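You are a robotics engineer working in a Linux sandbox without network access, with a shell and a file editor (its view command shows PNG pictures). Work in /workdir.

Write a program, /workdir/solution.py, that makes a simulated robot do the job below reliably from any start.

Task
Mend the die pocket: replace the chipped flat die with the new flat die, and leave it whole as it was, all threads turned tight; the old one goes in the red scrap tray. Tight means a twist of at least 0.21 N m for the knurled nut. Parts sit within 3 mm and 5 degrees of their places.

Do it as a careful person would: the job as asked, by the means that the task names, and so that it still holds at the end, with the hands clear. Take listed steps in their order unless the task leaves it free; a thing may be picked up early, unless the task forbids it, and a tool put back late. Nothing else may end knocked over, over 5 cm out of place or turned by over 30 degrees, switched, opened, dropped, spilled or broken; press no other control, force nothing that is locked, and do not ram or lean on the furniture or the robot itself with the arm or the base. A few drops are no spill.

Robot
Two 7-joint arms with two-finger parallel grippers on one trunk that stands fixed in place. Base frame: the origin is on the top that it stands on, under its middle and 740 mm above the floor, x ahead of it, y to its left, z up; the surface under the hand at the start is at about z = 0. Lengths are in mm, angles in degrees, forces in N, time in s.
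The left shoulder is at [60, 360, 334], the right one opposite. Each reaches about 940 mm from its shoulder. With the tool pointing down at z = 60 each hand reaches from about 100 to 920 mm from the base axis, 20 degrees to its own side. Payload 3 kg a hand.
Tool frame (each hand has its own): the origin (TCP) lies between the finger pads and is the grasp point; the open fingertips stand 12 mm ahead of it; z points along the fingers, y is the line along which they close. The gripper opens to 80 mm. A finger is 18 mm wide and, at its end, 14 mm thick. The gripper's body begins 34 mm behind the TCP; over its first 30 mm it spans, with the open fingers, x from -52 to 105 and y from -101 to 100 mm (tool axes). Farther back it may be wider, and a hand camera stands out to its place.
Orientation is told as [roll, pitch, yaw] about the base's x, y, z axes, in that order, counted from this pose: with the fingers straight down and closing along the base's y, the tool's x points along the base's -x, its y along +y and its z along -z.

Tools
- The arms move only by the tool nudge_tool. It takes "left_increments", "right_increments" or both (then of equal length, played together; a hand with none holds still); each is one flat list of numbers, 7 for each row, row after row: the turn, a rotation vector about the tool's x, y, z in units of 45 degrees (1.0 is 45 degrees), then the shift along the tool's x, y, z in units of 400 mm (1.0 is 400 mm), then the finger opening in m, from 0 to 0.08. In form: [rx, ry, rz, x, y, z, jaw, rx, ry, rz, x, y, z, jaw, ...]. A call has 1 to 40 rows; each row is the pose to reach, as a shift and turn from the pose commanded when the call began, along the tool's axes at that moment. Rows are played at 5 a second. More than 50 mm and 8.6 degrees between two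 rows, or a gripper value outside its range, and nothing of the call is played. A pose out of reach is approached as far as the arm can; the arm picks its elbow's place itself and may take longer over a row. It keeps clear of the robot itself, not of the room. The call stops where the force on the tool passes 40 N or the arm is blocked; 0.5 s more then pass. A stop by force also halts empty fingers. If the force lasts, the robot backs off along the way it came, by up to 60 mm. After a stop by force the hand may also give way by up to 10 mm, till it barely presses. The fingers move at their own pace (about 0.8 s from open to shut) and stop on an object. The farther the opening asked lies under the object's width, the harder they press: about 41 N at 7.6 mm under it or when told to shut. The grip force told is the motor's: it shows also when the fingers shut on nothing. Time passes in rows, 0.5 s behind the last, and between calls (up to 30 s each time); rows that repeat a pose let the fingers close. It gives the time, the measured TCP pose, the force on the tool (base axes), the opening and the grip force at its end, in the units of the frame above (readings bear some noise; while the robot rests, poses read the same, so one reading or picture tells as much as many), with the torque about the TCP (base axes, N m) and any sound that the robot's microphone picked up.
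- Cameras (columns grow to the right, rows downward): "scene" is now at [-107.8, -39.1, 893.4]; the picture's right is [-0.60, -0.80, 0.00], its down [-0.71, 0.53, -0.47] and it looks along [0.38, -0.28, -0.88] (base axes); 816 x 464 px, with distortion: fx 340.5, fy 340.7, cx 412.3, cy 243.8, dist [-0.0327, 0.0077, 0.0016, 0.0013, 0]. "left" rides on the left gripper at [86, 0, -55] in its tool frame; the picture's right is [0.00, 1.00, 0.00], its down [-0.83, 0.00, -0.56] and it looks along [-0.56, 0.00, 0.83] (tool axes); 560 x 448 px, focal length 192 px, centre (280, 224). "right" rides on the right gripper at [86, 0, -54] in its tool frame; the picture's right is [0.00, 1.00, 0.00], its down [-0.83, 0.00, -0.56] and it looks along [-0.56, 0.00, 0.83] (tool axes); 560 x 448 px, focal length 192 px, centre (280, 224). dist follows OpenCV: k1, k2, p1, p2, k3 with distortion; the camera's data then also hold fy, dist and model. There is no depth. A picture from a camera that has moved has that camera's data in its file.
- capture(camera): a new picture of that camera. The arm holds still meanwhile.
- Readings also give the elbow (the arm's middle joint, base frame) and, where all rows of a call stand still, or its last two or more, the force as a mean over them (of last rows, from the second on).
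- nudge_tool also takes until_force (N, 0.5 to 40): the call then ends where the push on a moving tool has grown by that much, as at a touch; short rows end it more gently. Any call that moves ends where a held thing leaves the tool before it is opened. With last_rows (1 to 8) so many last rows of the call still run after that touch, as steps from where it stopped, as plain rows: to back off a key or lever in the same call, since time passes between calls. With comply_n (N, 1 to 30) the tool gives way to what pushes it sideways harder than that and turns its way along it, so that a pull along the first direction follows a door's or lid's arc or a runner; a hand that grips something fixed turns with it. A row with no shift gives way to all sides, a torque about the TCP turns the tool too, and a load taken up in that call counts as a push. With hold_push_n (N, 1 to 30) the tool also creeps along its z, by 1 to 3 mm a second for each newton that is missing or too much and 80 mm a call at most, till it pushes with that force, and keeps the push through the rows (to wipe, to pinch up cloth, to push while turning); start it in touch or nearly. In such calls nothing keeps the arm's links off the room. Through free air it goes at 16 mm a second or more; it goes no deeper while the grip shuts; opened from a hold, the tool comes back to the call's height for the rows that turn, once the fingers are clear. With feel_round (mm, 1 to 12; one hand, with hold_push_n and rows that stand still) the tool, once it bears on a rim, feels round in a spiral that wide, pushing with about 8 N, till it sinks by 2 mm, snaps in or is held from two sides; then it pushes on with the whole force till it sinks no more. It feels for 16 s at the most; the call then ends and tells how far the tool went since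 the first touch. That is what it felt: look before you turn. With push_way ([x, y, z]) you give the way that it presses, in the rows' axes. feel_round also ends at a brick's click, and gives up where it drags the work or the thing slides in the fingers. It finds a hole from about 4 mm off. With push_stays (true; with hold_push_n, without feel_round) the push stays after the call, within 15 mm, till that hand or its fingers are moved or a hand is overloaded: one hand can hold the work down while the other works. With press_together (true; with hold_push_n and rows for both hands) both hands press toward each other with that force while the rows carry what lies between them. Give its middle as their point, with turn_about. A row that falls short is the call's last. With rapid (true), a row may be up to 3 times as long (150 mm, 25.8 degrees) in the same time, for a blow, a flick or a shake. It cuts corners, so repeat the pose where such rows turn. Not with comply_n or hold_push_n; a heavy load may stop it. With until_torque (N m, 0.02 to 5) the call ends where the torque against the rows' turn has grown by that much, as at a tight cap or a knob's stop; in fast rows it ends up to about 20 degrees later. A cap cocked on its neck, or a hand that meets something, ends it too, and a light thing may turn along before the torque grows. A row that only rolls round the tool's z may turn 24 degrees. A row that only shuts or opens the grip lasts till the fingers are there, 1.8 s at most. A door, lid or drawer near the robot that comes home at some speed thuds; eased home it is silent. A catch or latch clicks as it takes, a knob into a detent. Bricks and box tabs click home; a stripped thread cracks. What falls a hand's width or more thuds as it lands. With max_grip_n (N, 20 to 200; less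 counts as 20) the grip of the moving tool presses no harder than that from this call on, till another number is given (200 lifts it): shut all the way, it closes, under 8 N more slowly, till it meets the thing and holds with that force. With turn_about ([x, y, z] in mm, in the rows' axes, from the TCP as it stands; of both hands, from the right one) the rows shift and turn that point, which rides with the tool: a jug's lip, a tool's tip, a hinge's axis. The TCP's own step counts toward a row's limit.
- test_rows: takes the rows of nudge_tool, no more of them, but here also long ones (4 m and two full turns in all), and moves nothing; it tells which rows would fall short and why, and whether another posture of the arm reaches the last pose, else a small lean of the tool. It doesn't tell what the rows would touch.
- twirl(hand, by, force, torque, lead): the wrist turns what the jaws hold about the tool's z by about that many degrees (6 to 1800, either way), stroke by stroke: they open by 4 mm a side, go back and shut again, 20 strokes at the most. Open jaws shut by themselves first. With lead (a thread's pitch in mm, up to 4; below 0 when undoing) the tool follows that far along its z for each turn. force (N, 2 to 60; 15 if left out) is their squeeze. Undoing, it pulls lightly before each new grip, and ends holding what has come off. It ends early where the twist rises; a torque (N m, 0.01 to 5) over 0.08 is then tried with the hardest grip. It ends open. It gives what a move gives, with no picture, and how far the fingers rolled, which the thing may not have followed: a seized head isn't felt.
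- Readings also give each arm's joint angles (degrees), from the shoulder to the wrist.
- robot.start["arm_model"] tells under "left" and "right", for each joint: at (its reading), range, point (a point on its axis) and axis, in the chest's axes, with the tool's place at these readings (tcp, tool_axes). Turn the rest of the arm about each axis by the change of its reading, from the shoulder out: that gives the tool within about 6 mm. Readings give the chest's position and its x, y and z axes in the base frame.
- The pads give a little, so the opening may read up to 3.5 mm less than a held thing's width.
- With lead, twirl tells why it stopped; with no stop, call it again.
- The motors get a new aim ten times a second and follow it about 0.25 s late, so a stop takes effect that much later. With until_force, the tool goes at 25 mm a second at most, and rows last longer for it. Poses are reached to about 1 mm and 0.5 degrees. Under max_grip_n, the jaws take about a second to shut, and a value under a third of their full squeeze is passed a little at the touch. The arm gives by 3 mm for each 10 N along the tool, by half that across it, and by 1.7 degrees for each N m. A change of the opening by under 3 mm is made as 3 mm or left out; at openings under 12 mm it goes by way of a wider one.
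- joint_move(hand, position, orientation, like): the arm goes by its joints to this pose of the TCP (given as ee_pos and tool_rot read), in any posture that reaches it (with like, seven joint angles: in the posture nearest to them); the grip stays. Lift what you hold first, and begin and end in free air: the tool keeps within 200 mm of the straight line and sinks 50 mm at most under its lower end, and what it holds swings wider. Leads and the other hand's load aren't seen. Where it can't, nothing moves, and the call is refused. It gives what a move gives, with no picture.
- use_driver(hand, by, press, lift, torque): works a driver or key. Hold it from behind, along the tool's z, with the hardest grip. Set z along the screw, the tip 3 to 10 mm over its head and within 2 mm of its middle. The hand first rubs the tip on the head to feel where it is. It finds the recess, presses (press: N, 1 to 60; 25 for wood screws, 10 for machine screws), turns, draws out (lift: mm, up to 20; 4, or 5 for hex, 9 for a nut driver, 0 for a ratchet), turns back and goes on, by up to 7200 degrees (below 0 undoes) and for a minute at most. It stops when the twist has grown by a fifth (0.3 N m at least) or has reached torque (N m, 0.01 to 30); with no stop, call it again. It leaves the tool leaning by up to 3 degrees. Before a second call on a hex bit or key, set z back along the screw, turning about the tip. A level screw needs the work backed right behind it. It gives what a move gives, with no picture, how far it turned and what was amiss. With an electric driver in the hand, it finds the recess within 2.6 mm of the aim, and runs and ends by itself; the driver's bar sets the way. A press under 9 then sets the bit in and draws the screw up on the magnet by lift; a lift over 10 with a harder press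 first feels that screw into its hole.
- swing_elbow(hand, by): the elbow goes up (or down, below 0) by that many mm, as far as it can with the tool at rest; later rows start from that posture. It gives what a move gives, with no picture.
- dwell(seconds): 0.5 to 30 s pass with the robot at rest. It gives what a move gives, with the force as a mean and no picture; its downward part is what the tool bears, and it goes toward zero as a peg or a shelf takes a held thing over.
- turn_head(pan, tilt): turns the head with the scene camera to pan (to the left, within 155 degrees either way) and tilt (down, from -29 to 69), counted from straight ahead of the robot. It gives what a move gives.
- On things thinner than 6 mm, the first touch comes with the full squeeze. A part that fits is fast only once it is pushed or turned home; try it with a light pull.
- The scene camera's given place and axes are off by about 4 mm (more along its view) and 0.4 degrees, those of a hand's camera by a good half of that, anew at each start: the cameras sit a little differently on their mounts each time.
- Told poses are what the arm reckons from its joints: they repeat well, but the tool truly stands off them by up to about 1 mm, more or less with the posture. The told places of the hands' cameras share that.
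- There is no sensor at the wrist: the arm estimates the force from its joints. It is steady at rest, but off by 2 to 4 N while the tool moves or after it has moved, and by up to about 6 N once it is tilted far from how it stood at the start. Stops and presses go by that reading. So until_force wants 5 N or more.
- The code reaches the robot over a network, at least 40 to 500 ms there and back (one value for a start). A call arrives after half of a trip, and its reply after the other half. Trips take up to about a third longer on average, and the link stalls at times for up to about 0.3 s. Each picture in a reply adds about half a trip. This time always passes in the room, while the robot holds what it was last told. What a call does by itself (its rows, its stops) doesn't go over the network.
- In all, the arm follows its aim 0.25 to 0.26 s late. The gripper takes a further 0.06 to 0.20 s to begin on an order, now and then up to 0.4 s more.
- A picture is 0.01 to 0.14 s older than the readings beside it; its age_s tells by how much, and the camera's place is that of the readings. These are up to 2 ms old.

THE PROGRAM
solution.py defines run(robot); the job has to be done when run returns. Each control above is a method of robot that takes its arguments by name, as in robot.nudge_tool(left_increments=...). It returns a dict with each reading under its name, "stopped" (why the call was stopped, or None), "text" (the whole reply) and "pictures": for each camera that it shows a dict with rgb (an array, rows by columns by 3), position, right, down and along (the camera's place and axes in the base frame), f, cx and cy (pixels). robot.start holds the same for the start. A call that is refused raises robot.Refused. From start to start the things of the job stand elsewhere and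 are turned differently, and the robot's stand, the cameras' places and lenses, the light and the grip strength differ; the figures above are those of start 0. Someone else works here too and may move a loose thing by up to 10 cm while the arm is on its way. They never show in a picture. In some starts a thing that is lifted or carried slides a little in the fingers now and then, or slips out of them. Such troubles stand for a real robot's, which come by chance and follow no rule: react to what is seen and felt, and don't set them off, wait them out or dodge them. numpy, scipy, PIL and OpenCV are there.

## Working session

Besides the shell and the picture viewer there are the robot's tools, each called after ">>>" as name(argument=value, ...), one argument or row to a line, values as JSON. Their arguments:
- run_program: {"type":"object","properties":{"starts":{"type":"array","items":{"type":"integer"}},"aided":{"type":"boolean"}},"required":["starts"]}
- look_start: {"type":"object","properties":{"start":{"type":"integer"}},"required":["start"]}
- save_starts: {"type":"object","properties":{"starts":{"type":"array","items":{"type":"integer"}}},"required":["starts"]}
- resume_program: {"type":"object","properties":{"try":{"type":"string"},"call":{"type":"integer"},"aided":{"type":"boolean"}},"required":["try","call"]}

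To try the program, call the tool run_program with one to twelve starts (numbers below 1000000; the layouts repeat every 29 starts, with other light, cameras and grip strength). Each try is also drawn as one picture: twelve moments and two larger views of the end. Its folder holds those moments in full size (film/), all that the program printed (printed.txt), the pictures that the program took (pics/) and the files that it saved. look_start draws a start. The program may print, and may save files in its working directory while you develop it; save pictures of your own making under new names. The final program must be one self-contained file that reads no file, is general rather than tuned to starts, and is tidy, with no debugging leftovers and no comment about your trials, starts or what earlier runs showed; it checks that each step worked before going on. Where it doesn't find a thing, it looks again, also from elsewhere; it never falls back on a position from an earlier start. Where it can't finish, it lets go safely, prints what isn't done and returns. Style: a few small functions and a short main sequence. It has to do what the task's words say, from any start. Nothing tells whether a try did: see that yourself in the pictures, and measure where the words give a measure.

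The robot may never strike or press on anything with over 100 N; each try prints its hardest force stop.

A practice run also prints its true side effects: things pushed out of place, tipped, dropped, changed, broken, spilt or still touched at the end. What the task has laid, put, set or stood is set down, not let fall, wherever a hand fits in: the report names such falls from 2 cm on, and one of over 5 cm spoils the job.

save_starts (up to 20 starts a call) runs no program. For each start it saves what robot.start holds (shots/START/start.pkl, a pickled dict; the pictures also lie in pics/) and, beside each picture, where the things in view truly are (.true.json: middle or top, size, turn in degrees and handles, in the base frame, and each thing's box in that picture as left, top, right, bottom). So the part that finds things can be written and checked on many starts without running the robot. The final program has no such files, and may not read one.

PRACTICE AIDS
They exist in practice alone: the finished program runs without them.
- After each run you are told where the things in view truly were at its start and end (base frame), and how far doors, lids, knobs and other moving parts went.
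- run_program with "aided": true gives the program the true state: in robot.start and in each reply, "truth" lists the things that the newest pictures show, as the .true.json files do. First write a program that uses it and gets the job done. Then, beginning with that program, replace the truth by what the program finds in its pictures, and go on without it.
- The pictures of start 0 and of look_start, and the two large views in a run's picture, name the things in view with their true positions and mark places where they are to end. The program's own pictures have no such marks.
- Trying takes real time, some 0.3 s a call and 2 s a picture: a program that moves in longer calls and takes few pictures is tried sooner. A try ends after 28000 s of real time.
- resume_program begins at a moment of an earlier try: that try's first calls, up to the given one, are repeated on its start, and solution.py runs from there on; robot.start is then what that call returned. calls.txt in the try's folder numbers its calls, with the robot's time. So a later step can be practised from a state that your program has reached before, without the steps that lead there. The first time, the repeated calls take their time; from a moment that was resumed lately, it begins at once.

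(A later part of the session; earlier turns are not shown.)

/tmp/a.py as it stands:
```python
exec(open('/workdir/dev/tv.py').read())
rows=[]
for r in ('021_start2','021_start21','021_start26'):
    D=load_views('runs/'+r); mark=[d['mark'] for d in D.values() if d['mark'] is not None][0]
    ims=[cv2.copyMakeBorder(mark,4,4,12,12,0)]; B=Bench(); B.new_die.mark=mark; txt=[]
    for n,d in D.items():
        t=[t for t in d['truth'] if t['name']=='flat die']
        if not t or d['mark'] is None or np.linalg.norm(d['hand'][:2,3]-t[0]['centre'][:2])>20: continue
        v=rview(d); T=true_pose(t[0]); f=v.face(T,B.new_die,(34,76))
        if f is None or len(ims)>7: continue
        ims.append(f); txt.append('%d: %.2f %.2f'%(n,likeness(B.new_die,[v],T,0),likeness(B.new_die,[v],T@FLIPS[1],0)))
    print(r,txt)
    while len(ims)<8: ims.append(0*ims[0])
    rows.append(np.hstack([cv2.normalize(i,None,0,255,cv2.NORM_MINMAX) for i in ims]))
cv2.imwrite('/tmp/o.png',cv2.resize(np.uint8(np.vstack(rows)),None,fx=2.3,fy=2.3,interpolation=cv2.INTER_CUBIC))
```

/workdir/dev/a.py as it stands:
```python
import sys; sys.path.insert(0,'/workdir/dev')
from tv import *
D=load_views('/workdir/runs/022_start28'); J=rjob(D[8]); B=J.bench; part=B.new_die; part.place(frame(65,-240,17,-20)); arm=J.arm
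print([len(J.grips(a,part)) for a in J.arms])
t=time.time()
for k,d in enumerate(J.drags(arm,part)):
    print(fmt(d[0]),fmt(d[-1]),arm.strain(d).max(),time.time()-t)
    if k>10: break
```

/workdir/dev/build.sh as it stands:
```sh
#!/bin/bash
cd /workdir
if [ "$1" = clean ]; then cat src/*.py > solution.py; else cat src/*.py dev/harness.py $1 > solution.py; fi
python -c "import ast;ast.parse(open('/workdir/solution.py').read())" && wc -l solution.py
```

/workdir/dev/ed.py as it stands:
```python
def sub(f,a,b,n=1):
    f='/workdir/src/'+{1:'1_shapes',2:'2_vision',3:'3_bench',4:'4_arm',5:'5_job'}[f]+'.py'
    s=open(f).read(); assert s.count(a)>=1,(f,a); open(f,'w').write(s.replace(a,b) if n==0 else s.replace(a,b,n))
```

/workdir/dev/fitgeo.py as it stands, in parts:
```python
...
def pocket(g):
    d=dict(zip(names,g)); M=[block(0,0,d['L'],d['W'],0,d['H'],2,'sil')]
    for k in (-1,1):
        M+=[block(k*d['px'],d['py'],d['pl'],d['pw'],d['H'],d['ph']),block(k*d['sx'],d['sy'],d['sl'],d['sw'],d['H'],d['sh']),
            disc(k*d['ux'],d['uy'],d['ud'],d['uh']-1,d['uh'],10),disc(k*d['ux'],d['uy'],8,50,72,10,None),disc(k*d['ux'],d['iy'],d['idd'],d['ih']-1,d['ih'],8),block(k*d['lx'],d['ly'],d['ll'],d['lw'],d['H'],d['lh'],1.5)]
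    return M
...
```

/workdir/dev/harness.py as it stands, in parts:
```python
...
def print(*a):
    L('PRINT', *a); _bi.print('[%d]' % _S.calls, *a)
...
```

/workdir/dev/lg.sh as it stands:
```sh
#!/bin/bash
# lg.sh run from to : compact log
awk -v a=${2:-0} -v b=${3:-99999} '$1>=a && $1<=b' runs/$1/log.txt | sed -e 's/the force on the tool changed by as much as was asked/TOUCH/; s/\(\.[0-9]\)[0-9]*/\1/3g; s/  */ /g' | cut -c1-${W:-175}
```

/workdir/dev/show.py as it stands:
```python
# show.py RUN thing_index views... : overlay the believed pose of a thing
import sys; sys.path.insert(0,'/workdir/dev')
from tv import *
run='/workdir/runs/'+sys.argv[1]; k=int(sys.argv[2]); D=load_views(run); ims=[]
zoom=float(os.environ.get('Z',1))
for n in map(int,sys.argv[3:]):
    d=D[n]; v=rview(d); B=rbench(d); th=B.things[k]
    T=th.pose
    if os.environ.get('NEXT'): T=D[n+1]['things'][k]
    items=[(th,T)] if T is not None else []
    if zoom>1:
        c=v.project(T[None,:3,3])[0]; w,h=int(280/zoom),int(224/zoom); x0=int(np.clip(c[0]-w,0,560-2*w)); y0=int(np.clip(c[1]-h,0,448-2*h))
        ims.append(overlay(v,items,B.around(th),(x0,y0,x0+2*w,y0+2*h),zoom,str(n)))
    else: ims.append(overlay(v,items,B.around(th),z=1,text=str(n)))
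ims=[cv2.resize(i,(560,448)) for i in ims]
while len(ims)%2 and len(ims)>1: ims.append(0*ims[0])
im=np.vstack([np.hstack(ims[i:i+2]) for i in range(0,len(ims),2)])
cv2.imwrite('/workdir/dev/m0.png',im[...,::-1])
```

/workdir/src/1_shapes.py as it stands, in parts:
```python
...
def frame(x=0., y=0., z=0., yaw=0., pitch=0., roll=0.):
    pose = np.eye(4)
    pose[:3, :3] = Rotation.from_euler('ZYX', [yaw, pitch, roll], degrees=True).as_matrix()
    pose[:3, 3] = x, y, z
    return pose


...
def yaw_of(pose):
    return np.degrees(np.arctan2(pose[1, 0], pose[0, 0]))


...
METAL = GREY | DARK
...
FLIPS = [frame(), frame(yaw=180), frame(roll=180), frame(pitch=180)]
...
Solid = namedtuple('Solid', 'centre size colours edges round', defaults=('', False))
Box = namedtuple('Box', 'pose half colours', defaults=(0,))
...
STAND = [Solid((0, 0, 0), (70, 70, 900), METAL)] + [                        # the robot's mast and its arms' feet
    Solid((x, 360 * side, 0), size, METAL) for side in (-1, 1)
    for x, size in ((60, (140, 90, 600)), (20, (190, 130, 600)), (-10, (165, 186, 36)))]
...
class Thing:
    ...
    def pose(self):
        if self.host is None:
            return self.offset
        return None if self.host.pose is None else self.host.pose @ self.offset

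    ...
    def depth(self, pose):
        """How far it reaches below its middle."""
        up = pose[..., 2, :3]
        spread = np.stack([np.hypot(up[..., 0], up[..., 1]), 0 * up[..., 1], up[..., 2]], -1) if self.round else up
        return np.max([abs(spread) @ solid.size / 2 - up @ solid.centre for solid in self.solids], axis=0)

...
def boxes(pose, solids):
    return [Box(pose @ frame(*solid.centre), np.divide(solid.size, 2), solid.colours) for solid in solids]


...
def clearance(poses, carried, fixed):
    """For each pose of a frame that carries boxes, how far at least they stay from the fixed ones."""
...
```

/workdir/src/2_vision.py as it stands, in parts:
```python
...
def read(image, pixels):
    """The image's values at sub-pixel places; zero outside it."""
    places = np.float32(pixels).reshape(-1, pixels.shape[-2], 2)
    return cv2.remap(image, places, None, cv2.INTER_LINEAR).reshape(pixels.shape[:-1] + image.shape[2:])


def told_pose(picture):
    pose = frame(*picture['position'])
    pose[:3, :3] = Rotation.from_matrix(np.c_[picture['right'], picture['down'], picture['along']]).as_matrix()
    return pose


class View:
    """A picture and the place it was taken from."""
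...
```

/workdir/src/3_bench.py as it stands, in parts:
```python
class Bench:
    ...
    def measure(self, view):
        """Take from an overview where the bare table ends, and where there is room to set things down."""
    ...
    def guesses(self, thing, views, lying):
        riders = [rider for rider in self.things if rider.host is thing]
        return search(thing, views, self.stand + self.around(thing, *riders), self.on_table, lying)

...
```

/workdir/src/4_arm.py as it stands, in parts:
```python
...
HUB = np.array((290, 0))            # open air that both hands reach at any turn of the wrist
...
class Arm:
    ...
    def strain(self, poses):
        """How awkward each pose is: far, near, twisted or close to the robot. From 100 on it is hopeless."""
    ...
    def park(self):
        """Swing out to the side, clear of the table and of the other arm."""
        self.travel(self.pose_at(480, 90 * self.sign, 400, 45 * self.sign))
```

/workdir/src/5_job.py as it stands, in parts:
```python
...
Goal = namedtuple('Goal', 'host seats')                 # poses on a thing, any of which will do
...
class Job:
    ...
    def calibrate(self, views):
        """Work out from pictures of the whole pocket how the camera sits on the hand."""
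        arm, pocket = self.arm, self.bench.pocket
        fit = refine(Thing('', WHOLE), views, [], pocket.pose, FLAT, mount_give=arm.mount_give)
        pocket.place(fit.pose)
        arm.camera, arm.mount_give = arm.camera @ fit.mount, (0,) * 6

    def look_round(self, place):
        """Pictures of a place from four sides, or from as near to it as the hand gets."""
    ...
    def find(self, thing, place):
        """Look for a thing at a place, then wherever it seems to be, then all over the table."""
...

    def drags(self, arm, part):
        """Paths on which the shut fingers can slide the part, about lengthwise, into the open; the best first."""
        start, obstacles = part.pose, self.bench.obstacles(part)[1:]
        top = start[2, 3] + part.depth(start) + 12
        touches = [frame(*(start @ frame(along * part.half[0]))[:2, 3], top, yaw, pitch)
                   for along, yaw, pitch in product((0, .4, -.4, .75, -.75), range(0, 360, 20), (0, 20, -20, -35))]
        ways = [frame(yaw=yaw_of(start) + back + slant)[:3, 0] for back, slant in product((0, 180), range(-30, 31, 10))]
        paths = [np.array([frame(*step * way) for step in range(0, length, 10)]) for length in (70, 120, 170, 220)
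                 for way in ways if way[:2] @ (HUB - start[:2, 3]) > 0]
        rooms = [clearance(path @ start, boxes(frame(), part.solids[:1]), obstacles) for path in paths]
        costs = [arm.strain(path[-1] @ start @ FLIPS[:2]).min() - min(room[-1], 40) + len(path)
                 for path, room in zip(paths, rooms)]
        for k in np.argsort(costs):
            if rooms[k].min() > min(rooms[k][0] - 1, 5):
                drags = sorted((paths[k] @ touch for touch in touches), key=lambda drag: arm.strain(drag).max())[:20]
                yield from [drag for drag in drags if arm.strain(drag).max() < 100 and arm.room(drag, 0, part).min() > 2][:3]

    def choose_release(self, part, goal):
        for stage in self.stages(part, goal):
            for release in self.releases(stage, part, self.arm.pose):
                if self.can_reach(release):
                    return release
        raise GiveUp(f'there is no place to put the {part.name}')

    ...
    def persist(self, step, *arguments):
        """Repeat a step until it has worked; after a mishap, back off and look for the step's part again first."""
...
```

```bash
cd /workdir; python - <<'E'
import sys; sys.path.insert(0,'dev')
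from ed import sub
s=open('src/5_job.py').read()
a=s.index('    def drags('); b=s.index('    def choose_release')
s=s[:a]+'''    def drags(self, arm, part):
        """Paths on which the shut fingers can slide the part toward the open, best lengthwise; the best first."""
        start, obstacles, options = part.pose, self.bench.obstacles(part)[1:], []
        top = start[2, 3] + part.depth(start) + 12
        touches = np.array([frame(*(start @ frame(along * part.half[0]))[:2, 3], top, yaw, pitch) for along, yaw, pitch
                            in product((0, .4, -.4, .75, -.75), range(0, 360, 20), (0, 20, -20, -35))])
        inward = np.degrees(np.arctan2(*(HUB - start[:2, 3])[::-1]))
        for way, length in product(inward + np.arange(-60, 61, 15), (50, 80, 120, 170)):
            path = np.array([frame(*step * frame(yaw=way)[:3, 0]) for step in range(0, length, 10)])
            room = clearance(path @ start, boxes(frame(), part.solids[:1]), obstacles)
            if room.min() > min(room[0] - 1, 5):
                sideways = abs(np.sin(np.radians(way - yaw_of(start))))
                options.append((arm.strain(path[-1] @ start @ FLIPS[:2]).min() - min(room[-1], 40) + 100 * sideways, path))
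        for _, path in sorted(options, key=lambda option: option[0]):
            drags = path @ touches[:, None]
            strains = arm.strain(drags).reshape(len(drags), -1).max(1)
            yield from [drags[k] for k in np.argsort(strains)[:20]
                        if strains[k] < 100 and arm.room(drags[k], 0, part).min() > 2][:2]

'''+s[b:]
open('src/5_job.py','w').write(s)
E
python dev/a.py
cat > dev/p_drag.py <<'E'
def _run(robot):
    job = Job(robot); bench = job.bench
    in_tray = Goal(bench.tray, [frame(x, 0, z, yaw, roll=roll) for (z, roll), yaw, x in product(((8, 0), (1, 90)), (0, 25, -25), (0, 18, -18))])
    try:
        job.persist(job.survey)
        job.persist(job.carry, bench.new_die, in_tray)
        print('done')
    except GiveUp as e: print('GIVEUP', e)
    job.persist(job.withdraw)
E
dev/build.sh dev/p_drag.py
```

```text
[0, 0]
(33.3 -228.5 46.0 | -60.0 -20.0 0.0) (1.4 -123.2 46.0 | -60.0 -20.0 0.0) 95.95053818072759 0.15074706077575684
(33.3 -228.5 46.0 | -80.0 -20.0 0.0) (13.0 -161.5 46.0 | -80.0 -20.0 0.0) 93.8853053115828 0.17417097091674805
(33.3 -228.5 46.0 | -60.0 -20.0 0.0) (13.0 -161.5 46.0 | -60.0 -20.0 0.0) 95.95053818072759 0.1747283935546875
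(33.3 -228.5 46.0 | -80.0 -20.0 0.0) (31.0 -158.5 46.0 | -80.0 -20.0 0.0) 93.30329933778376 0.21932744979858398
(33.3 -228.5 46.0 | -60.0 -20.0 0.0) (31.0 -158.5 46.0 | -60.0 -20.0 0.0) 95.95053818072759 0.22002339363098145
(33.3 -228.5 46.0 | -60.0 -20.0 0.0) (49.2 -160.3 46.0 | -60.0 -20.0 0.0) 95.95053818072759 0.27234625816345215
(33.3 -228.5 46.0 | -60.0 -20.0 0.0) (66.3 -166.7 46.0 | -60.0 -20.0 0.0) 95.95053818072759 0.29186272621154785
(33.3 -228.5 46.0 | -40.0 -35.0 0.0) (81.2 -177.4 46.0 | -40.0 -35.0 0.0) 99.45753701914784 0.3123447895050049
(33.3 -228.5 46.0 | -80.0 -20.0 0.0) (21.7 -190.2 46.0 | -80.0 -20.0 0.0) 80.68839784255616 0.3693997859954834
(33.3 -228.5 46.0 | -60.0 -20.0 0.0) (21.7 -190.2 46.0 | -60.0 -20.0 0.0) 95.95053818072759 0.36992597579956055
(33.3 -228.5 46.0 | -80.0 -20.0 0.0) (32.0 -188.5 46.0 | -80.0 -20.0 0.0) 80.68839784255616 0.3834855556488037
(33.3 -228.5 46.0 | -60.0 -20.0 0.0) (32.0 -188.5 46.0 | -60.0 -20.0 0.0) 95.95053818072759 0.3840045928955078
1247 solution.py
```

>>> run_program(
  starts=[28],
  aided=true,
)

```text
start 28: the program ran to its end; ended at 270 s after 162 calls; force stops 0; side effects: none; picture: runs/024_start28/film.png
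truly, at the start (base frame, mm): die pocket middle [181.0, -90.0, 37.0], turned -121.0 degrees; flat die middle [65.0, -240.0, 17.0], turned -20.0 degrees; die clamp middle [212.0, -70.0, 56.0], turned -121.0 degrees; die clamp middle [178.0, -127.0, 56.0], turned -121.0 degrees; knurled nut middle [211.0, -70.0, 70.0], turned -121.0 degrees; knurled nut middle [178.0, -127.0, 70.0], turned -121.0 degrees; chipped flat die middle [175.0, -87.0, 33.0], turned -121.0 degrees; red scrap tray top [300.0, 130.0, 4.0], turned -90.0 degrees; leaflet middle [543.0, -13.0, 133.0], turned -95.0 degrees; leaflet middle [841.0, -120.0, 133.0], turned 90.0 degrees; job card middle [820.0, -560.0, 0.0], turned 77.0 degrees; job card middle [560.0, 320.0, 0.0], turned -103.0 degrees; scrap tray middle [300.0, 130.0, 15.0], turned -90.0 degrees
truly, at the end (base frame, mm): die pocket middle [181.0, -90.0, 37.0], turned -121.0 degrees; flat die middle [65.0, -240.0, 17.0], turned -20.0 degrees; die clamp middle [212.0, -70.0, 56.0], turned -121.0 degrees; die clamp middle [178.0, -127.0, 56.0], turned -121.0 degrees; knurled nut middle [211.0, -70.0, 70.0], turned -121.0 degrees; knurled nut middle [178.0, -127.0, 70.0], turned -121.0 degrees; chipped flat die middle [175.0, -87.0, 33.0], turned -121.0 degrees; red scrap tray top [300.0, 130.0, 4.0], turned -90.0 degrees
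[157] GIVEUP the new die is nowhere to be seen
calls 162 views 34 tests 75 clock 269 wall 182 cpu 76
```

```bash
cd /workdir; dev/lg.sh 024_start28 0 65 | grep -v "move " | cut -c1-170 | head -30; python dev/show.py 024_start28 2 5 6 7 8
```

```text
 0 0 SURVEY
 8 18 FIND die pocket [178.2 -85.2]
 26 53 fit die pocket views [1, 2, 3, 4] q 0.85 (180.5 -90.2 8.0 | -120.7 0.0 0.0) moved [ 2.3 -5. 0. ] ERR [-0.5 -0.2 -0. ] yaw 0.3 tilt 0 mount [-0.1 -1.1 -6. ] 
 26 53 FIND new die [238.7 411.7]
 42 68 fit new die views [5, 6, 7, 8] q 0.00 (238.7 411.7 10.0 | 19.0 0.0 90.0) moved [0. 0. 0.] ERR [173.7 651.7 -7. ] yaw 39.0 tilt 0 
 42 68 fit new die views [5, 6, 7, 8] q 0.30 (503.4 258.5 17.0 | -18.7 0.0 0.0) moved [6.9 7.7 0. ] ERR [438.4 498.5 0. ] yaw 1.3 tilt 0 
 42 68 fit new die views [5, 6, 7, 8] q 0.27 (450.5 108.8 45.0 | 177.3 90.0 -180.0) moved [0.8 2.5 0. ] ERR [385.5 348.8 28. ] yaw -162.7 tilt 0 
 42 68 fit new die views [5, 6, 7, 8] q 0.28 (571.9 499.6 17.0 | -32.8 0.0 0.0) moved [2.4 1.1 0. ] ERR [506.9 739.6 -0. ] yaw -12.8 tilt 0 
 42 68 fit new die views [5, 6, 7, 8] q 0.00 (238.7 411.7 10.0 | 19.0 0.0 90.0) moved [0. 0. 0.] ERR [173.7 651.7 -7. ] yaw 39.0 tilt 0 
 42 68 fit new die views [5, 6, 7, 8] q 0.26 (121.6 -560.9 85.6 | -8.2 0.0 -2.6) moved [-5.7 7.1 -0.9] ERR [ 56.6 -320.9 68.6] yaw 11.8 tilt 0 
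 42 68 fit new die views [5, 6, 7, 8] q 0.34 (-25.2 -248.8 71.7 | 96.5 -3.4 -3.7) moved [-7.1 -8.5 -0.2] ERR [-90.2 -8.8 54.7] yaw 116.5 tilt 0 
 42 68 fit new die views [5, 6, 7, 8] q 0.60 (-57.0 -71.1 59.9 | 72.7 -6.7 6.7) moved [-2.2 -6.7 0.8] ERR [-122. 168.9 42.9] yaw 92.7 tilt 0 
 47 79 test: left hand would fall short: row 3, 4 (row 3: the arm would meet the other arm; short by 18.0 mm and 41.0 degrees; no clear posture reaches the last pose from
 48 79 test: left hand would fall short: row 6, 7 (row 6: the arm would meet the other arm; short by 20.0 mm and 2.0 degrees; no clear posture reaches the last pose from 
 49 79 test: left hand would fall short: row 2, 3, 4 (row 2: the arm would meet the other arm; short by 18.0 mm and 42.0 degrees; no clear posture reaches the last pose f
 50 79 test: left hand would fall short: row 6, 7 (row 6: the arm would meet the other arm; short by 20.0 mm and 2.0 degrees; no clear posture reaches the last pose from 
 62 92 fit new die views [9, 10, 11, 12] q 0.00 (238.8 411.3 10.0 | 18.9 0.0 90.0) moved [ 0.1 -0.3 0. ] ERR [173.8 651.3 -7. ] yaw 38.9 tilt 0 
 62 92 fit new die views [9, 10, 11, 12] q 0.14 (28.3 -28.8 45.0 | -109.0 90.0 180.0) moved [-2.8 -4.1 0. ] ERR [-36.7 211.2 28. ] yaw -89.0 tilt 0 
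 62 92 fit new die views [9, 10, 11, 12] q 0.49 (450.1 -199.8 45.0 | -98.2 90.0 180.0) moved [11.2 -5.1 0. ] ERR [385.1 40.2 28. ] yaw -78.2 tilt 0 
 62 92 fit new die views [9, 10, 11, 12] q 0.00 (-50.5 42.0 45.0 | 35.4 90.0 180.0) moved [0. 0. 0.] ERR [-115.5 282. 28. ] yaw 55.4 tilt 0 
 62 92 fit new die views [9, 10, 11, 12] q 0.15 (238.8 409.8 3.6 | 18.1 3.0 92.4) moved [ 0.1 -1.9 -6.4] ERR [173.8 649.8 -13.4] yaw 38.1 tilt 0 
 62 92 fit new die views [9, 10, 11, 12] q 0.11 (32.9 -31.9 70.6 | -52.0 61.7 106.2) moved [-3.7 0.3 2.1] ERR [-32.1 208.1 53.6] yaw -32.0 tilt 0 
 62 92 fit new die views [9, 10, 11, 12] q 0.53 (452.1 -199.8 46.6 | 173.3 81.8 -89.1) moved [13.8 -4.8 -0.5] ERR [387.1 40.2 29.6] yaw -166.7 tilt 0 
 62 92 fit new die views [9, 10, 11, 12] q 0.00 (-35.2 28.5 79.4 | -72.7 68.6 73.9) moved [0. 0. 0.] ERR [-100.2 268.5 62.4] yaw -52.7 tilt 0 
```

View /workdir/dev/m0.png

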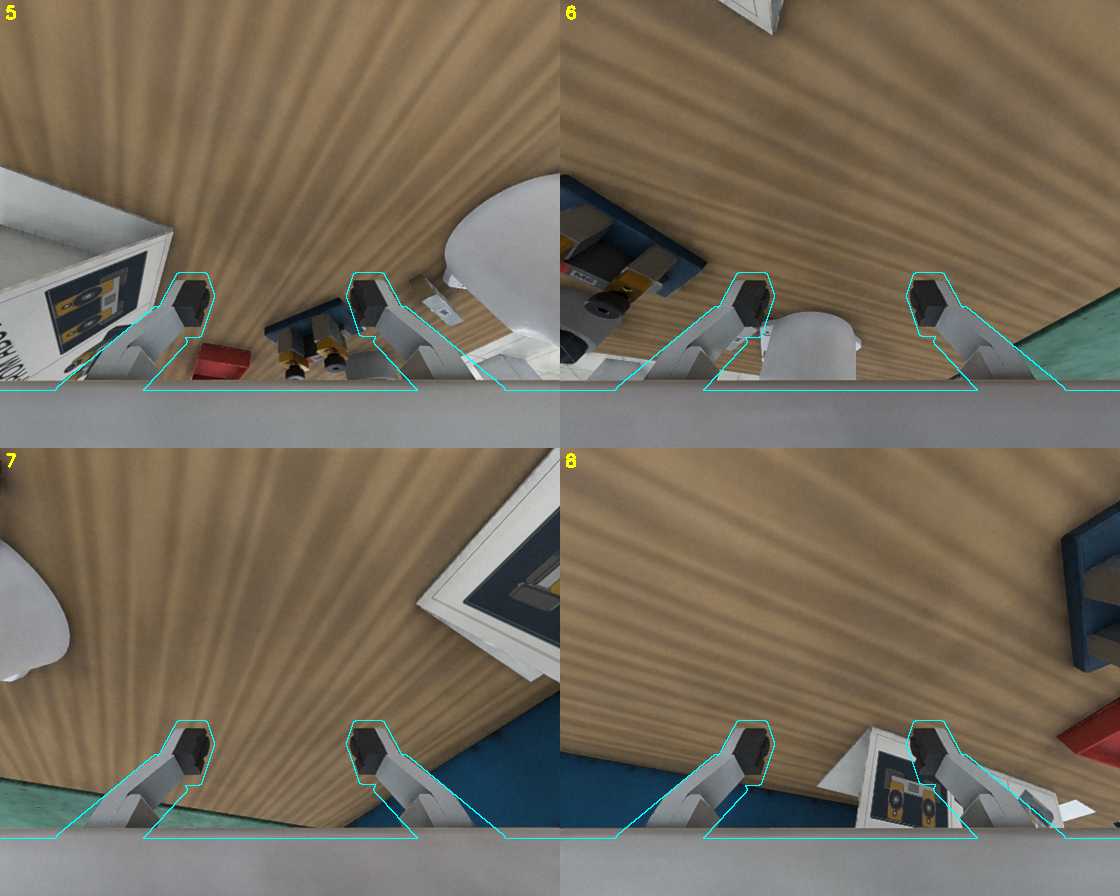

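```bash
cd /workdir; cat dev/t_scene.py; cat dev/t_find.py; ls runs | cut -d_ -f1 | uniq -c | tr '\n' ' '
```

```text
exec(open('/workdir/dev/tv.py').read())
data=[(f.split('/')[1],)+tuple(pickle.load(open(f,'rb')).values()) for f in sorted(glob.glob('runs/015_*/scene.pkl'))]
for name,pic,truth in data:
    v=View(pic); B=Bench(); B.measure(v); out=[]; t0=time.time()
    for n,th in (('die pocket',B.pocket),('scrap tray',B.tray),('flat die',B.new_die)):
        fits=[B.fit(th,[v],[g],(6,6,1,0,0,5)) for g in B.guesses(th,[v],True)]
        T=fits[0].pose; th.place(T)
        tr=[t for t in truth if t['name']==n]
        out.append(str(np.array([f.quality for f in fits])).ljust(17)+('d %s %4.0f z%3d'%((T[:2,3]-tr[0]['centre'][:2]).round(0),(yaw_of(T)-tr[0]['yaw']+90)%180-90,T[2,3]) if tr else str(T[:2,3].round())).ljust(26))
    print(name.ljust(12),*out,'%.1fs'%(time.time()-t0))
exec(open('/workdir/dev/tv.py').read())
def setup(S,idx,cal=None):
    B=Bench(); tr=[]
    for i in idx:
        for t in S[i]['truth']:
            if 'centre' in t and t['name'] in TH and not any(t['name']==u['name'] and np.linalg.norm(np.subtract(t['centre'],u['centre']))<5 for u in tr): tr.append(t)
    for th in B.things: th.host=th.offset=None
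    pool={'die pocket':[B.pocket],'scrap tray':[B.tray],'flat die':[B.new_die],'chipped flat die':[B.old_die],'die clamp':list(B.clamps),'knurled nut':list(B.nuts)}
    for t in tr:
        if pool[t['name']]: th=pool[t['name']].pop(0); th.place(true_pose(t)); th.true=true_pose(t)
    return B
def err(th,T):
    d=T[:3,3]-th.true[:3,3]; m=relative(th.true,T@np.array(FLIPS)); a=tilt(m).min() if th.round else np.degrees(Rotation.from_matrix(m[:,:3,:3]).magnitude()).min()
    return '%s %.1f'%(d.round(1),a)
if __name__=='__main__':
    S=pickle.load(open('runs/008_start2/shots.pkl','rb')); idx=range(23,30)
    B=setup(S,idx); views=[hview(S[i]) for i in idx]
    print([ (S[i]['p'].round().tolist(),round(yaw_of(v.hand))) for i,v in zip(idx,views)])
    t0=time.time()
    g=next(B.guesses(B.pocket,views,True)); print(err(B.pocket,g),time.time()-t0)
    for f in FLIPS[:2]:
        fit=B.fit(B.pocket,views,[g@f],(6,6,1,0,0,5),mount_give=(2,2,2,.3,.3,.3)); print(fit.quality,err(B.pocket,fit.pose),yaw_of(fit.pose),fit.mount[:3,3],Rotation.from_matrix(fit.mount[:3,:3]).as_rotvec(degrees=True),time.time()-t0)
    fit=B.fit(B.pocket,views,[g@f for f in FLIPS[:2]],(6,6,1,0,0,5),mount_give=(2,2,2,.3,.3,.3)); np.save('dev/mount2.npy',fit.mount)
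    views=[hview(S[i],fit.mount) for i in idx][:4]
    for th in B.things[1:]:
        if th.offset is None: continue
        for lying in (True,False):
            for g in B.guesses(th,views,lying):
                f=B.fit(th,views,[g@f for f in FLIPS],(6,6,1,0,0,5) if lying else (4,4,4,5,5,5))
                print(th.name,lying,'guess',err(th,g),'fit %.2f'%f.quality,err(th,f.pose),'%.1f'%(time.time()-t0))
      1 003       1 004       1 005       1 006       1 007       1 008       1 009       1 010       1 011       1 012       1 013       8 014      12 015       1 016       4 017       2 018       4 019       2 020       4 021       6 022       1 023       1 024 
```

```bash
cd /workdir; python - <<'E'
import sys; sys.path.insert(0,'dev')
from ed import sub
sub(1,'''STAND = [Solid((0, 0, 0), (70, 70, 900), METAL)] + [                        # the robot's mast and its arms' feet
    Solid((x, 360 * side, 0), size, METAL) for side in (-1, 1)
    for x, size in ((60, (140, 90, 600)), (20, (190, 130, 600)), (-10, (165, 186, 36)))]
''','''STAND = [Solid((0, 0, 225), (80, 80, 450), METAL)] + [                      # the robot's mast and its arms' feet
    Solid((x, 360 * side, size[2] / 2), size, METAL) for side in (-1, 1)
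    for x, size in ((60, (140, 90, 300)), (20, (190, 130, 300)), (-10, (165, 186, 15)))]
''')
sub(3,'''        self.fixtures = [Box(frame(z=-50), np.array((2000, 2000, 50)))] + [
            Box(pose, np.minimum(half, (99, 99, 25))) for pose, half, _ in self.stand]     # higher up, the arm keeps clear
''','''        self.fixtures = [Box(frame(z=-50), np.array((2000, 2000, 50)))] + [     # higher up, the arms keep clear unaided
            Box(frame(*centre[:2]), np.array((size[0] / 2, size[1] / 2, min(size[2], 25)))) for centre, size, *_ in STAND]
''')
E
cat > dev/p_data.py <<'E'
def _run(robot):
    job = Job(robot); bench = job.bench
    for arm in job.arms: arm.park()
    robot.turn_head(pan=0, tilt=66)
    r = robot.capture(camera='scene'); picture = r['pictures']['scene']
    truth = list(r['truth']) + list(robot.start['truth'])
    _pk.dump(dict(pic=picture, truth=truth), open('scene.pkl', 'wb'))
    overview = View(picture, told_pose(picture)); bench.measure(overview)
    for thing in (bench.pocket, bench.tray, bench.new_die):
        thing.place(next(bench.guesses(thing, [overview], True)))
    work = [bench.pocket.pose @ frame(x, 0, 60, yaw) for x in (-35, 35) for yaw in range(0, 360, 20)]
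    job.arms.sort(key=lambda arm: arm.strain(work).clip(0, 100).sum()); job.arm = job.arms[0]
    job.calibrate(job.find(bench.pocket, bench.pocket.pose[:2, 3]))
    die = next(t for t in truth if t['name'] == 'flat die' and 'centre' in t)
    groups = []
    for place in (die['centre'][:2], (330, -300), (120, -200)):
        groups.append([v.number for v in job.look_round(np.array(place))])
    _pk.dump(groups, open('groups.pkl', 'wb'))
E
dev/build.sh dev/p_data.py
```

```text
1256 solution.py
```

>>> run_program(
  starts=[29,33,34,36,37,38,40,41,43,46,51,57],
  aided=true,
)

```text
start 29: the program ran to its end; ended at 112 s after 83 calls; force stops 0; side effects: none; picture: runs/025_start29/film.png
truly, at the start (base frame, mm): die pocket middle [224.0, -115.0, 37.0], turned -142.0 degrees; flat die middle [226.0, -327.0, 17.0], turned -12.0 degrees; die clamp middle [260.0, -108.0, 56.0], turned -142.0 degrees; die clamp middle [208.0, -149.0, 56.0], turned -142.0 degrees; knurled nut middle [259.0, -107.0, 70.0], turned -142.0 degrees; knurled nut middle [208.0, -148.0, 70.0], turned -142.0 degrees; chipped flat die middle [220.0, -110.0, 33.0], turned -142.0 degrees; red scrap tray top [400.0, 80.0, 4.0], turned -90.0 degrees; leaflet middle [642.0, -68.0, 133.0], turned -95.0 degrees; scrap tray middle [400.0, 80.0, 15.0], turned -90.0 degrees; job card middle [660.0, 270.0, 0.0], turned -103.0 degrees
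truly, at the end (base frame, mm): die pocket middle [224.0, -115.0, 37.0], turned -142.0 degrees; flat die middle [226.0, -327.0, 17.0], turned -12.0 degrees; die clamp middle [260.0, -108.0, 56.0], turned -142.0 degrees; die clamp middle [208.0, -149.0, 56.0], turned -142.0 degrees; knurled nut middle [259.0, -107.0, 70.0], turned -142.0 degrees; knurled nut middle [208.0, -148.0, 70.0], turned -142.0 degrees; chipped flat die middle [220.0, -110.0, 33.0], turned -142.0 degrees; scrap tray middle [400.0, 80.0, 15.0], turned -90.0 degrees
calls 83 views 16 tests 42 clock 112 wall 84 cpu 6

start 33: the program ran to its end; ended at 86 s after 78 calls; force stops 0; side effects: none; picture: runs/025_start33/film.png
truly, at the start (base frame, mm): die pocket middle [167.0, -51.0, 37.0], turned -137.0 degrees; flat die middle [159.0, -226.0, 17.0], turned -85.0 degrees; die clamp middle [202.0, -40.0, 56.0], turned -137.0 degrees; die clamp middle [154.0, -86.0, 56.0], turned -137.0 degrees; knurled nut middle [202.0, -40.0, 70.0], turned -137.0 degrees; knurled nut middle [154.0, -85.0, 70.0], turned -137.0 degrees; chipped flat die middle [162.0, -46.0, 33.0], turned -137.0 degrees; red scrap tray top [350.0, 180.0, 4.0], turned -90.0 degrees; job card middle [610.0, 370.0, 0.0], turned -103.0 degrees; leaflet middle [533.0, -59.0, 133.0], turned -86.0 degrees; scrap tray middle [350.0, 180.0, 15.0], turned -90.0 degrees; leaflet middle [891.0, -70.0, 133.0], turned 90.0 degrees
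truly, at the end (base frame, mm): die pocket middle [167.0, -51.0, 37.0], turned -137.0 degrees; flat die middle [159.0, -226.0, 17.0], turned -85.0 degrees; die clamp middle [202.0, -40.0, 56.0], turned -137.0 degrees; die clamp middle [154.0, -86.0, 56.0], turned -137.0 degrees; knurled nut middle [202.0, -40.0, 70.0], turned -137.0 degrees; knurled nut middle [154.0, -85.0, 70.0], turned -137.0 degrees; chipped flat die middle [162.0, -46.0, 33.0], turned -137.0 degrees; red scrap tray top [350.0, 180.0, 4.0], turned -90.0 degrees; leaflet middle [533.0, -59.0, 133.0], turned -86.0 degrees; scrap tray middle [350.0, 180.0, 15.0], turned -90.0 degrees
calls 78 views 16 tests 38 clock 86 wall 65 cpu 4

start 34: the program ran to its end; ended at 114 s after 77 calls; force stops 0; side effects: none; picture: runs/025_start34/film.png
truly, at the start (base frame, mm): die pocket middle [330.0, -93.0, 37.0], turned 132.0 degrees; flat die middle [264.0, 75.0, 17.0], turned 102.0 degrees; die clamp middle [340.0, -129.0, 56.0], turned 132.0 degrees; die clamp middle [296.0, -80.0, 56.0], turned 132.0 degrees; knurled nut middle [340.0, -128.0, 70.0], turned 132.0 degrees; knurled nut middle [296.0, -79.0, 70.0], turned 132.0 degrees; chipped flat die middle [335.0, -89.0, 33.0], turned 132.0 degrees; red scrap tray top [114.0, -132.0, 4.0], turned -75.0 degrees
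truly, at the end (base frame, mm): die pocket middle [330.0, -93.0, 37.0], turned 132.0 degrees; flat die middle [264.0, 75.0, 17.0], turned 102.0 degrees; die clamp middle [340.0, -129.0, 56.0], turned 132.0 degrees; die clamp middle [296.0, -80.0, 56.0], turned 132.0 degrees; knurled nut middle [340.0, -128.0, 70.0], turned 132.0 degrees; knurled nut middle [296.0, -79.0, 70.0], turned 132.0 degrees; chipped flat die middle [335.0, -89.0, 33.0], turned 132.0 degrees; red scrap tray top [114.0, -132.0, 4.0], turned -75.0 degrees; scrap tray middle [114.0, -132.0, 15.0], turned -75.0 degrees; leaflet middle [-186.0, 33.0, 133.0], turned 91.0 degrees
calls 77 views 16 tests 36 clock 113 wall 79 cpu 6

start 36: the program ran to its end; ended at 107 s after 82 calls; force stops 0; side effects: none; picture: runs/025_start36/film.png
truly, at the start (base frame, mm): die pocket middle [266.0, -118.0, 37.0], turned -128.0 degrees; flat die middle [66.0, -168.0, 17.0], turned 118.0 degrees; die clamp middle [300.0, -103.0, 56.0], turned -128.0 degrees; die clamp middle [260.0, -155.0, 56.0], turned -128.0 degrees; knurled nut middle [299.0, -102.0, 70.0], turned -128.0 degrees; knurled nut middle [259.0, -154.0, 70.0], turned -128.0 degrees; chipped flat die middle [262.0, -115.0, 33.0], turned -128.0 degrees; red scrap tray top [300.0, 130.0, 4.0], turned -90.0 degrees; leaflet middle [552.0, -33.0, 133.0], turned -89.0 degrees; scrap tray middle [300.0, 130.0, 15.0], turned -90.0 degrees; job card middle [560.0, 320.0, 0.0], turned -103.0 degrees; leaflet middle [841.0, -120.0, 133.0], turned 90.0 degrees
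truly, at the end (base frame, mm): die pocket middle [266.0, -118.0, 37.0], turned -128.0 degrees; flat die middle [66.0, -168.0, 17.0], turned 118.0 degrees; die clamp middle [300.0, -103.0, 56.0], turned -128.0 degrees; die clamp middle [260.0, -155.0, 56.0], turned -128.0 degrees; knurled nut middle [299.0, -102.0, 70.0], turned -128.0 degrees; knurled nut middle [259.0, -154.0, 70.0], turned -128.0 degrees; chipped flat die middle [262.0, -115.0, 33.0], turned -128.0 degrees; red scrap tray top [300.0, 130.0, 4.0], turned -90.0 degrees; scrap tray middle [300.0, 130.0, 15.0], turned -90.0 degrees; leaflet middle [552.0, -33.0, 133.0], turned -89.0 degrees
calls 82 views 16 tests 40 clock 107 wall 79 cpu 6

start 37: the program ran to its end; ended at 87 s after 78 calls; force stops 0; side effects: none; picture: runs/025_start37/film.png
truly, at the start (base frame, mm): die pocket middle [237.0, -116.0, 37.0], turned -106.0 degrees; flat die middle [448.0, -421.0, 17.0], turned -17.0 degrees; die clamp middle [263.0, -89.0, 56.0], turned -106.0 degrees; die clamp middle [245.0, -152.0, 56.0], turned -106.0 degrees; knurled nut middle [262.0, -88.0, 70.0], turned -106.0 degrees; knurled nut middle [244.0, -152.0, 70.0], turned -106.0 degrees; chipped flat die middle [232.0, -114.0, 33.0], turned -106.0 degrees; red scrap tray top [400.0, 80.0, 4.0], turned -90.0 degrees; leaflet middle [643.0, -174.0, 133.0], turned -92.0 degrees; scrap tray middle [400.0, 80.0, 15.0], turned -90.0 degrees; job card middle [660.0, 270.0, 0.0], turned -103.0 degrees
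truly, at the end (base frame, mm): die pocket middle [237.0, -116.0, 37.0], turned -106.0 degrees; flat die middle [448.0, -421.0, 17.0], turned -17.0 degrees; die clamp middle [263.0, -89.0, 56.0], turned -106.0 degrees; die clamp middle [245.0, -152.0, 56.0], turned -106.0 degrees; knurled nut middle [262.0, -88.0, 70.0], turned -106.0 degrees; knurled nut middle [244.0, -152.0, 70.0], turned -106.0 degrees; chipped flat die middle [232.0, -114.0, 33.0], turned -106.0 degrees; scrap tray middle [400.0, 80.0, 15.0], turned -90.0 degrees
calls 78 views 16 tests 38 clock 87 wall 64 cpu 4

start 38: the program ran to its end; ended at 122 s after 85 calls; force stops 0; side effects: none; picture: runs/025_start38/film.png
truly, at the start (base frame, mm): die pocket middle [97.0, -150.0, 37.0], turned -72.0 degrees; flat die middle [409.0, -42.0, 17.0], turned -10.0 degrees; die clamp middle [103.0, -114.0, 56.0], turned -72.0 degrees; die clamp middle [123.0, -176.0, 56.0], turned -72.0 degrees; knurled nut middle [102.0, -114.0, 70.0], turned -72.0 degrees; knurled nut middle [122.0, -177.0, 70.0], turned -72.0 degrees; chipped flat die middle [91.0, -152.0, 33.0], turned -72.0 degrees; red scrap tray top [400.0, 180.0, 4.0], turned -90.0 degrees; leaflet middle [622.0, -110.0, 133.0], turned -94.0 degrees; leaflet middle [941.0, -70.0, 133.0], turned 90.0 degrees; scrap tray middle [400.0, 180.0, 15.0], turned -90.0 degrees
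truly, at the end (base frame, mm): die pocket middle [97.0, -150.0, 37.0], turned -72.0 degrees; flat die middle [409.0, -42.0, 17.0], turned -10.0 degrees; die clamp middle [103.0, -114.0, 56.0], turned -72.0 degrees; die clamp middle [123.0, -176.0, 56.0], turned -72.0 degrees; knurled nut middle [102.0, -114.0, 70.0], turned -72.0 degrees; knurled nut middle [122.0, -177.0, 70.0], turned -72.0 degrees; chipped flat die middle [91.0, -152.0, 33.0], turned -72.0 degrees; red scrap tray top [400.0, 180.0, 4.0], turned -90.0 degrees; scrap tray middle [400.0, 180.0, 15.0], turned -90.0 degrees
calls 85 views 16 tests 42 clock 121 wall 82 cpu 4

start 40: the program ran to its end; ended at 88 s after 94 calls; force stops 0; side effects: none; picture: runs/025_start40/film.png
truly, at the start (base frame, mm): die pocket middle [302.0, -134.0, 37.0], turned -75.0 degrees; flat die middle [146.0, -248.0, 17.0], turned -171.0 degrees; die clamp middle [310.0, -97.0, 56.0], turned -75.0 degrees; die clamp middle [326.0, -161.0, 56.0], turned -75.0 degrees; knurled nut middle [309.0, -98.0, 70.0], turned -75.0 degrees; knurled nut middle [326.0, -161.0, 70.0], turned -75.0 degrees; chipped flat die middle [296.0, -135.0, 33.0], turned -75.0 degrees; red scrap tray top [400.0, 180.0, 4.0], turned -90.0 degrees; leaflet middle [600.0, -98.0, 133.0], turned -92.0 degrees; job card middle [920.0, -510.0, 0.0], turned 77.0 degrees; scrap tray middle [400.0, 180.0, 15.0], turned -90.0 degrees; leaflet middle [941.0, -70.0, 133.0], turned 90.0 degrees
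truly, at the end (base frame, mm): die pocket middle [302.0, -134.0, 37.0], turned -75.0 degrees; flat die middle [146.0, -248.0, 17.0], turned -171.0 degrees; die clamp middle [310.0, -97.0, 56.0], turned -75.0 degrees; die clamp middle [326.0, -161.0, 56.0], turned -75.0 degrees; knurled nut middle [309.0, -98.0, 70.0], turned -75.0 degrees; knurled nut middle [326.0, -161.0, 70.0], turned -75.0 degrees; chipped flat die middle [296.0, -135.0, 33.0], turned -75.0 degrees; scrap tray middle [400.0, 180.0, 15.0], turned -90.0 degrees
calls 94 views 16 tests 54 clock 88 wall 70 cpu 5

start 41: the program ran to its end; ended at 100 s after 78 calls; force stops 0; side effects: none; picture: runs/025_start41/film.png
truly, at the start (base frame, mm): die pocket middle [276.0, -87.0, 37.0], turned -161.0 degrees; flat die middle [102.0, -171.0, 17.0], turned 158.0 degrees; die clamp middle [313.0, -92.0, 56.0], turned -161.0 degrees; die clamp middle [250.0, -113.0, 56.0], turned -161.0 degrees; knurled nut middle [313.0, -91.0, 70.0], turned -161.0 degrees; knurled nut middle [250.0, -112.0, 70.0], turned -161.0 degrees; chipped flat die middle [274.0, -81.0, 33.0], turned -161.0 degrees; red scrap tray top [350.0, 130.0, 4.0], turned -90.0 degrees; leaflet middle [538.0, -48.0, 133.0], turned -93.0 degrees; scrap tray middle [350.0, 130.0, 15.0], turned -90.0 degrees; job card middle [610.0, 320.0, 0.0], turned -103.0 degrees
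truly, at the end (base frame, mm): die pocket middle [276.0, -87.0, 37.0], turned -161.0 degrees; flat die middle [102.0, -171.0, 17.0], turned 158.0 degrees; die clamp middle [313.0, -92.0, 56.0], turned -161.0 degrees; die clamp middle [250.0, -113.0, 56.0], turned -161.0 degrees; knurled nut middle [313.0, -91.0, 70.0], turned -161.0 degrees; knurled nut middle [250.0, -112.0, 70.0], turned -161.0 degrees; chipped flat die middle [274.0, -81.0, 33.0], turned -161.0 degrees; scrap tray middle [350.0, 130.0, 15.0], turned -90.0 degrees; leaflet middle [538.0, -48.0, 133.0], turned -93.0 degrees
calls 78 views 16 tests 38 clock 100 wall 77 cpu 6

start 43: the program ran to its end; ended at 91 s after 82 calls; force stops 0; side effects: none; picture: runs/025_start43/film.png
truly, at the start (base frame, mm): die pocket middle [276.0, 0.0, 37.0], turned -138.0 degrees; flat die middle [187.0, -292.0, 17.0], turned 127.0 degrees; die clamp middle [311.0, 10.0, 56.0], turned -138.0 degrees; die clamp middle [263.0, -35.0, 56.0], turned -138.0 degrees; knurled nut middle [311.0, 10.0, 70.0], turned -138.0 degrees; knurled nut middle [262.0, -34.0, 70.0], turned -138.0 degrees; chipped flat die middle [272.0, 4.0, 33.0], turned -138.0 degrees; red scrap tray top [400.0, 180.0, 4.0], turned -90.0 degrees; leaflet middle [591.0, 64.0, 133.0], turned -98.0 degrees; job card middle [660.0, 370.0, 0.0], turned -103.0 degrees; scrap tray middle [400.0, 180.0, 15.0], turned -90.0 degrees; leaflet middle [941.0, -70.0, 133.0], turned 90.0 degrees
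truly, at the end (base frame, mm): die pocket middle [276.0, 0.0, 37.0], turned -138.0 degrees; flat die middle [187.0, -292.0, 17.0], turned 127.0 degrees; die clamp middle [311.0, 10.0, 56.0], turned -138.0 degrees; die clamp middle [263.0, -35.0, 56.0], turned -138.0 degrees; knurled nut middle [311.0, 10.0, 70.0], turned -138.0 degrees; knurled nut middle [262.0, -34.0, 70.0], turned -138.0 degrees; scrap tray middle [400.0, 180.0, 15.0], turned -90.0 degrees
calls 82 views 16 tests 42 clock 91 wall 72 cpu 7

start 46: the program ran to its end; ended at 102 s after 83 calls; force stops 0; side effects: none; picture: runs/025_start46/film.png
truly, at the start (base frame, mm): die pocket middle [466.0, -286.0, 37.0], turned -82.0 degrees; flat die middle [237.0, -194.0, 17.0], turned 2.0 degrees; die clamp middle [478.0, -251.0, 56.0], turned -82.0 degrees; die clamp middle [487.0, -316.0, 56.0], turned -82.0 degrees; knurled nut middle [477.0, -251.0, 70.0], turned -82.0 degrees; knurled nut middle [486.0, -316.0, 70.0], turned -82.0 degrees; chipped flat die middle [460.0, -287.0, 33.0], turned -82.0 degrees; red scrap tray top [278.0, -46.0, 4.0], turned -138.0 degrees; leaflet middle [647.0, -124.0, 133.0], turned -91.0 degrees; scrap tray middle [278.0, -46.0, 15.0], turned -138.0 degrees; job card middle [660.0, 270.0, 0.0], turned -103.0 degrees
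truly, at the end (base frame, mm): die pocket middle [466.0, -286.0, 37.0], turned -82.0 degrees; flat die middle [237.0, -194.0, 17.0], turned 2.0 degrees; die clamp middle [478.0, -251.0, 56.0], turned -82.0 degrees; die clamp middle [487.0, -316.0, 56.0], turned -82.0 degrees; knurled nut middle [477.0, -251.0, 70.0], turned -82.0 degrees; knurled nut middle [486.0, -316.0, 70.0], turned -82.0 degrees; chipped flat die middle [460.0, -287.0, 33.0], turned -82.0 degrees; red scrap tray top [278.0, -46.0, 4.0], turned -138.0 degrees; scrap tray middle [278.0, -46.0, 15.0], turned -138.0 degrees; leaflet middle [647.0, -124.0, 133.0], turned -91.0 degrees
calls 83 views 16 tests 38 clock 102 wall 78 cpu 6

start 51: the program ran to its end; ended at 102 s after 75 calls; force stops 0; side effects: none; picture: runs/025_start51/film.png
truly, at the start (base frame, mm): die pocket middle [215.0, -186.0, 37.0], turned -95.0 degrees; flat die middle [324.0, -475.0, 17.0], turned -77.0 degrees; die clamp middle [234.0, -154.0, 56.0], turned -95.0 degrees; die clamp middle [229.0, -220.0, 56.0], turned -95.0 degrees; knurled nut middle [233.0, -154.0, 70.0], turned -95.0 degrees; knurled nut middle [228.0, -220.0, 70.0], turned -95.0 degrees; chipped flat die middle [209.0, -185.0, 33.0], turned -95.0 degrees; red scrap tray top [400.0, 80.0, 4.0], turned -90.0 degrees; leaflet middle [571.0, -137.0, 133.0], turned -91.0 degrees; scrap tray middle [400.0, 80.0, 15.0], turned -90.0 degrees; leaflet middle [941.0, -170.0, 133.0], turned 90.0 degrees
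truly, at the end (base frame, mm): die pocket middle [215.0, -186.0, 37.0], turned -95.0 degrees; flat die middle [324.0, -475.0, 17.0], turned -77.0 degrees; die clamp middle [234.0, -154.0, 56.0], turned -95.0 degrees; die clamp middle [229.0, -220.0, 56.0], turned -95.0 degrees; knurled nut middle [233.0, -154.0, 70.0], turned -95.0 degrees; knurled nut middle [228.0, -220.0, 70.0], turned -95.0 degrees; chipped flat die middle [209.0, -185.0, 33.0], turned -95.0 degrees; scrap tray middle [400.0, 80.0, 15.0], turned -90.0 degrees; leaflet middle [571.0, -137.0, 133.0], turned -91.0 degrees
calls 75 views 16 tests 34 clock 102 wall 65 cpu 4

start 57: the program ran to its end; ended at 98 s after 79 calls; force stops 0; side effects: none; picture: runs/025_start57/film.png
truly, at the start (base frame, mm): die pocket middle [181.0, -90.0, 37.0], turned -121.0 degrees; flat die middle [65.0, -240.0, 17.0], turned -20.0 degrees; die clamp middle [212.0, -70.0, 56.0], turned -121.0 degrees; die clamp middle [178.0, -127.0, 56.0], turned -121.0 degrees; knurled nut middle [211.0, -70.0, 70.0], turned -121.0 degrees; knurled nut middle [178.0, -127.0, 70.0], turned -121.0 degrees; chipped flat die middle [175.0, -87.0, 33.0], turned -121.0 degrees; red scrap tray top [300.0, 130.0, 4.0], turned -90.0 degrees; leaflet middle [543.0, -13.0, 133.0], turned -95.0 degrees; leaflet middle [841.0, -120.0, 133.0], turned 90.0 degrees; job card middle [820.0, -560.0, 0.0], turned 77.0 degrees; job card middle [560.0, 320.0, 0.0], turned -103.0 degrees; scrap tray middle [300.0, 130.0, 15.0], turned -90.0 degrees
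truly, at the end (base frame, mm): die pocket middle [181.0, -90.0, 37.0], turned -121.0 degrees; flat die middle [65.0, -240.0, 17.0], turned -20.0 degrees; die clamp middle [212.0, -70.0, 56.0], turned -121.0 degrees; die clamp middle [178.0, -127.0, 56.0], turned -121.0 degrees; knurled nut middle [211.0, -70.0, 70.0], turned -121.0 degrees; knurled nut middle [178.0, -127.0, 70.0], turned -121.0 degrees; chipped flat die middle [175.0, -87.0, 33.0], turned -121.0 degrees; red scrap tray top [300.0, 130.0, 4.0], turned -90.0 degrees; scrap tray middle [300.0, 130.0, 15.0], turned -90.0 degrees; leaflet middle [543.0, -13.0, 133.0], turned -95.0 degrees
calls 79 views 16 tests 38 clock 98 wall 70 cpu 4
```

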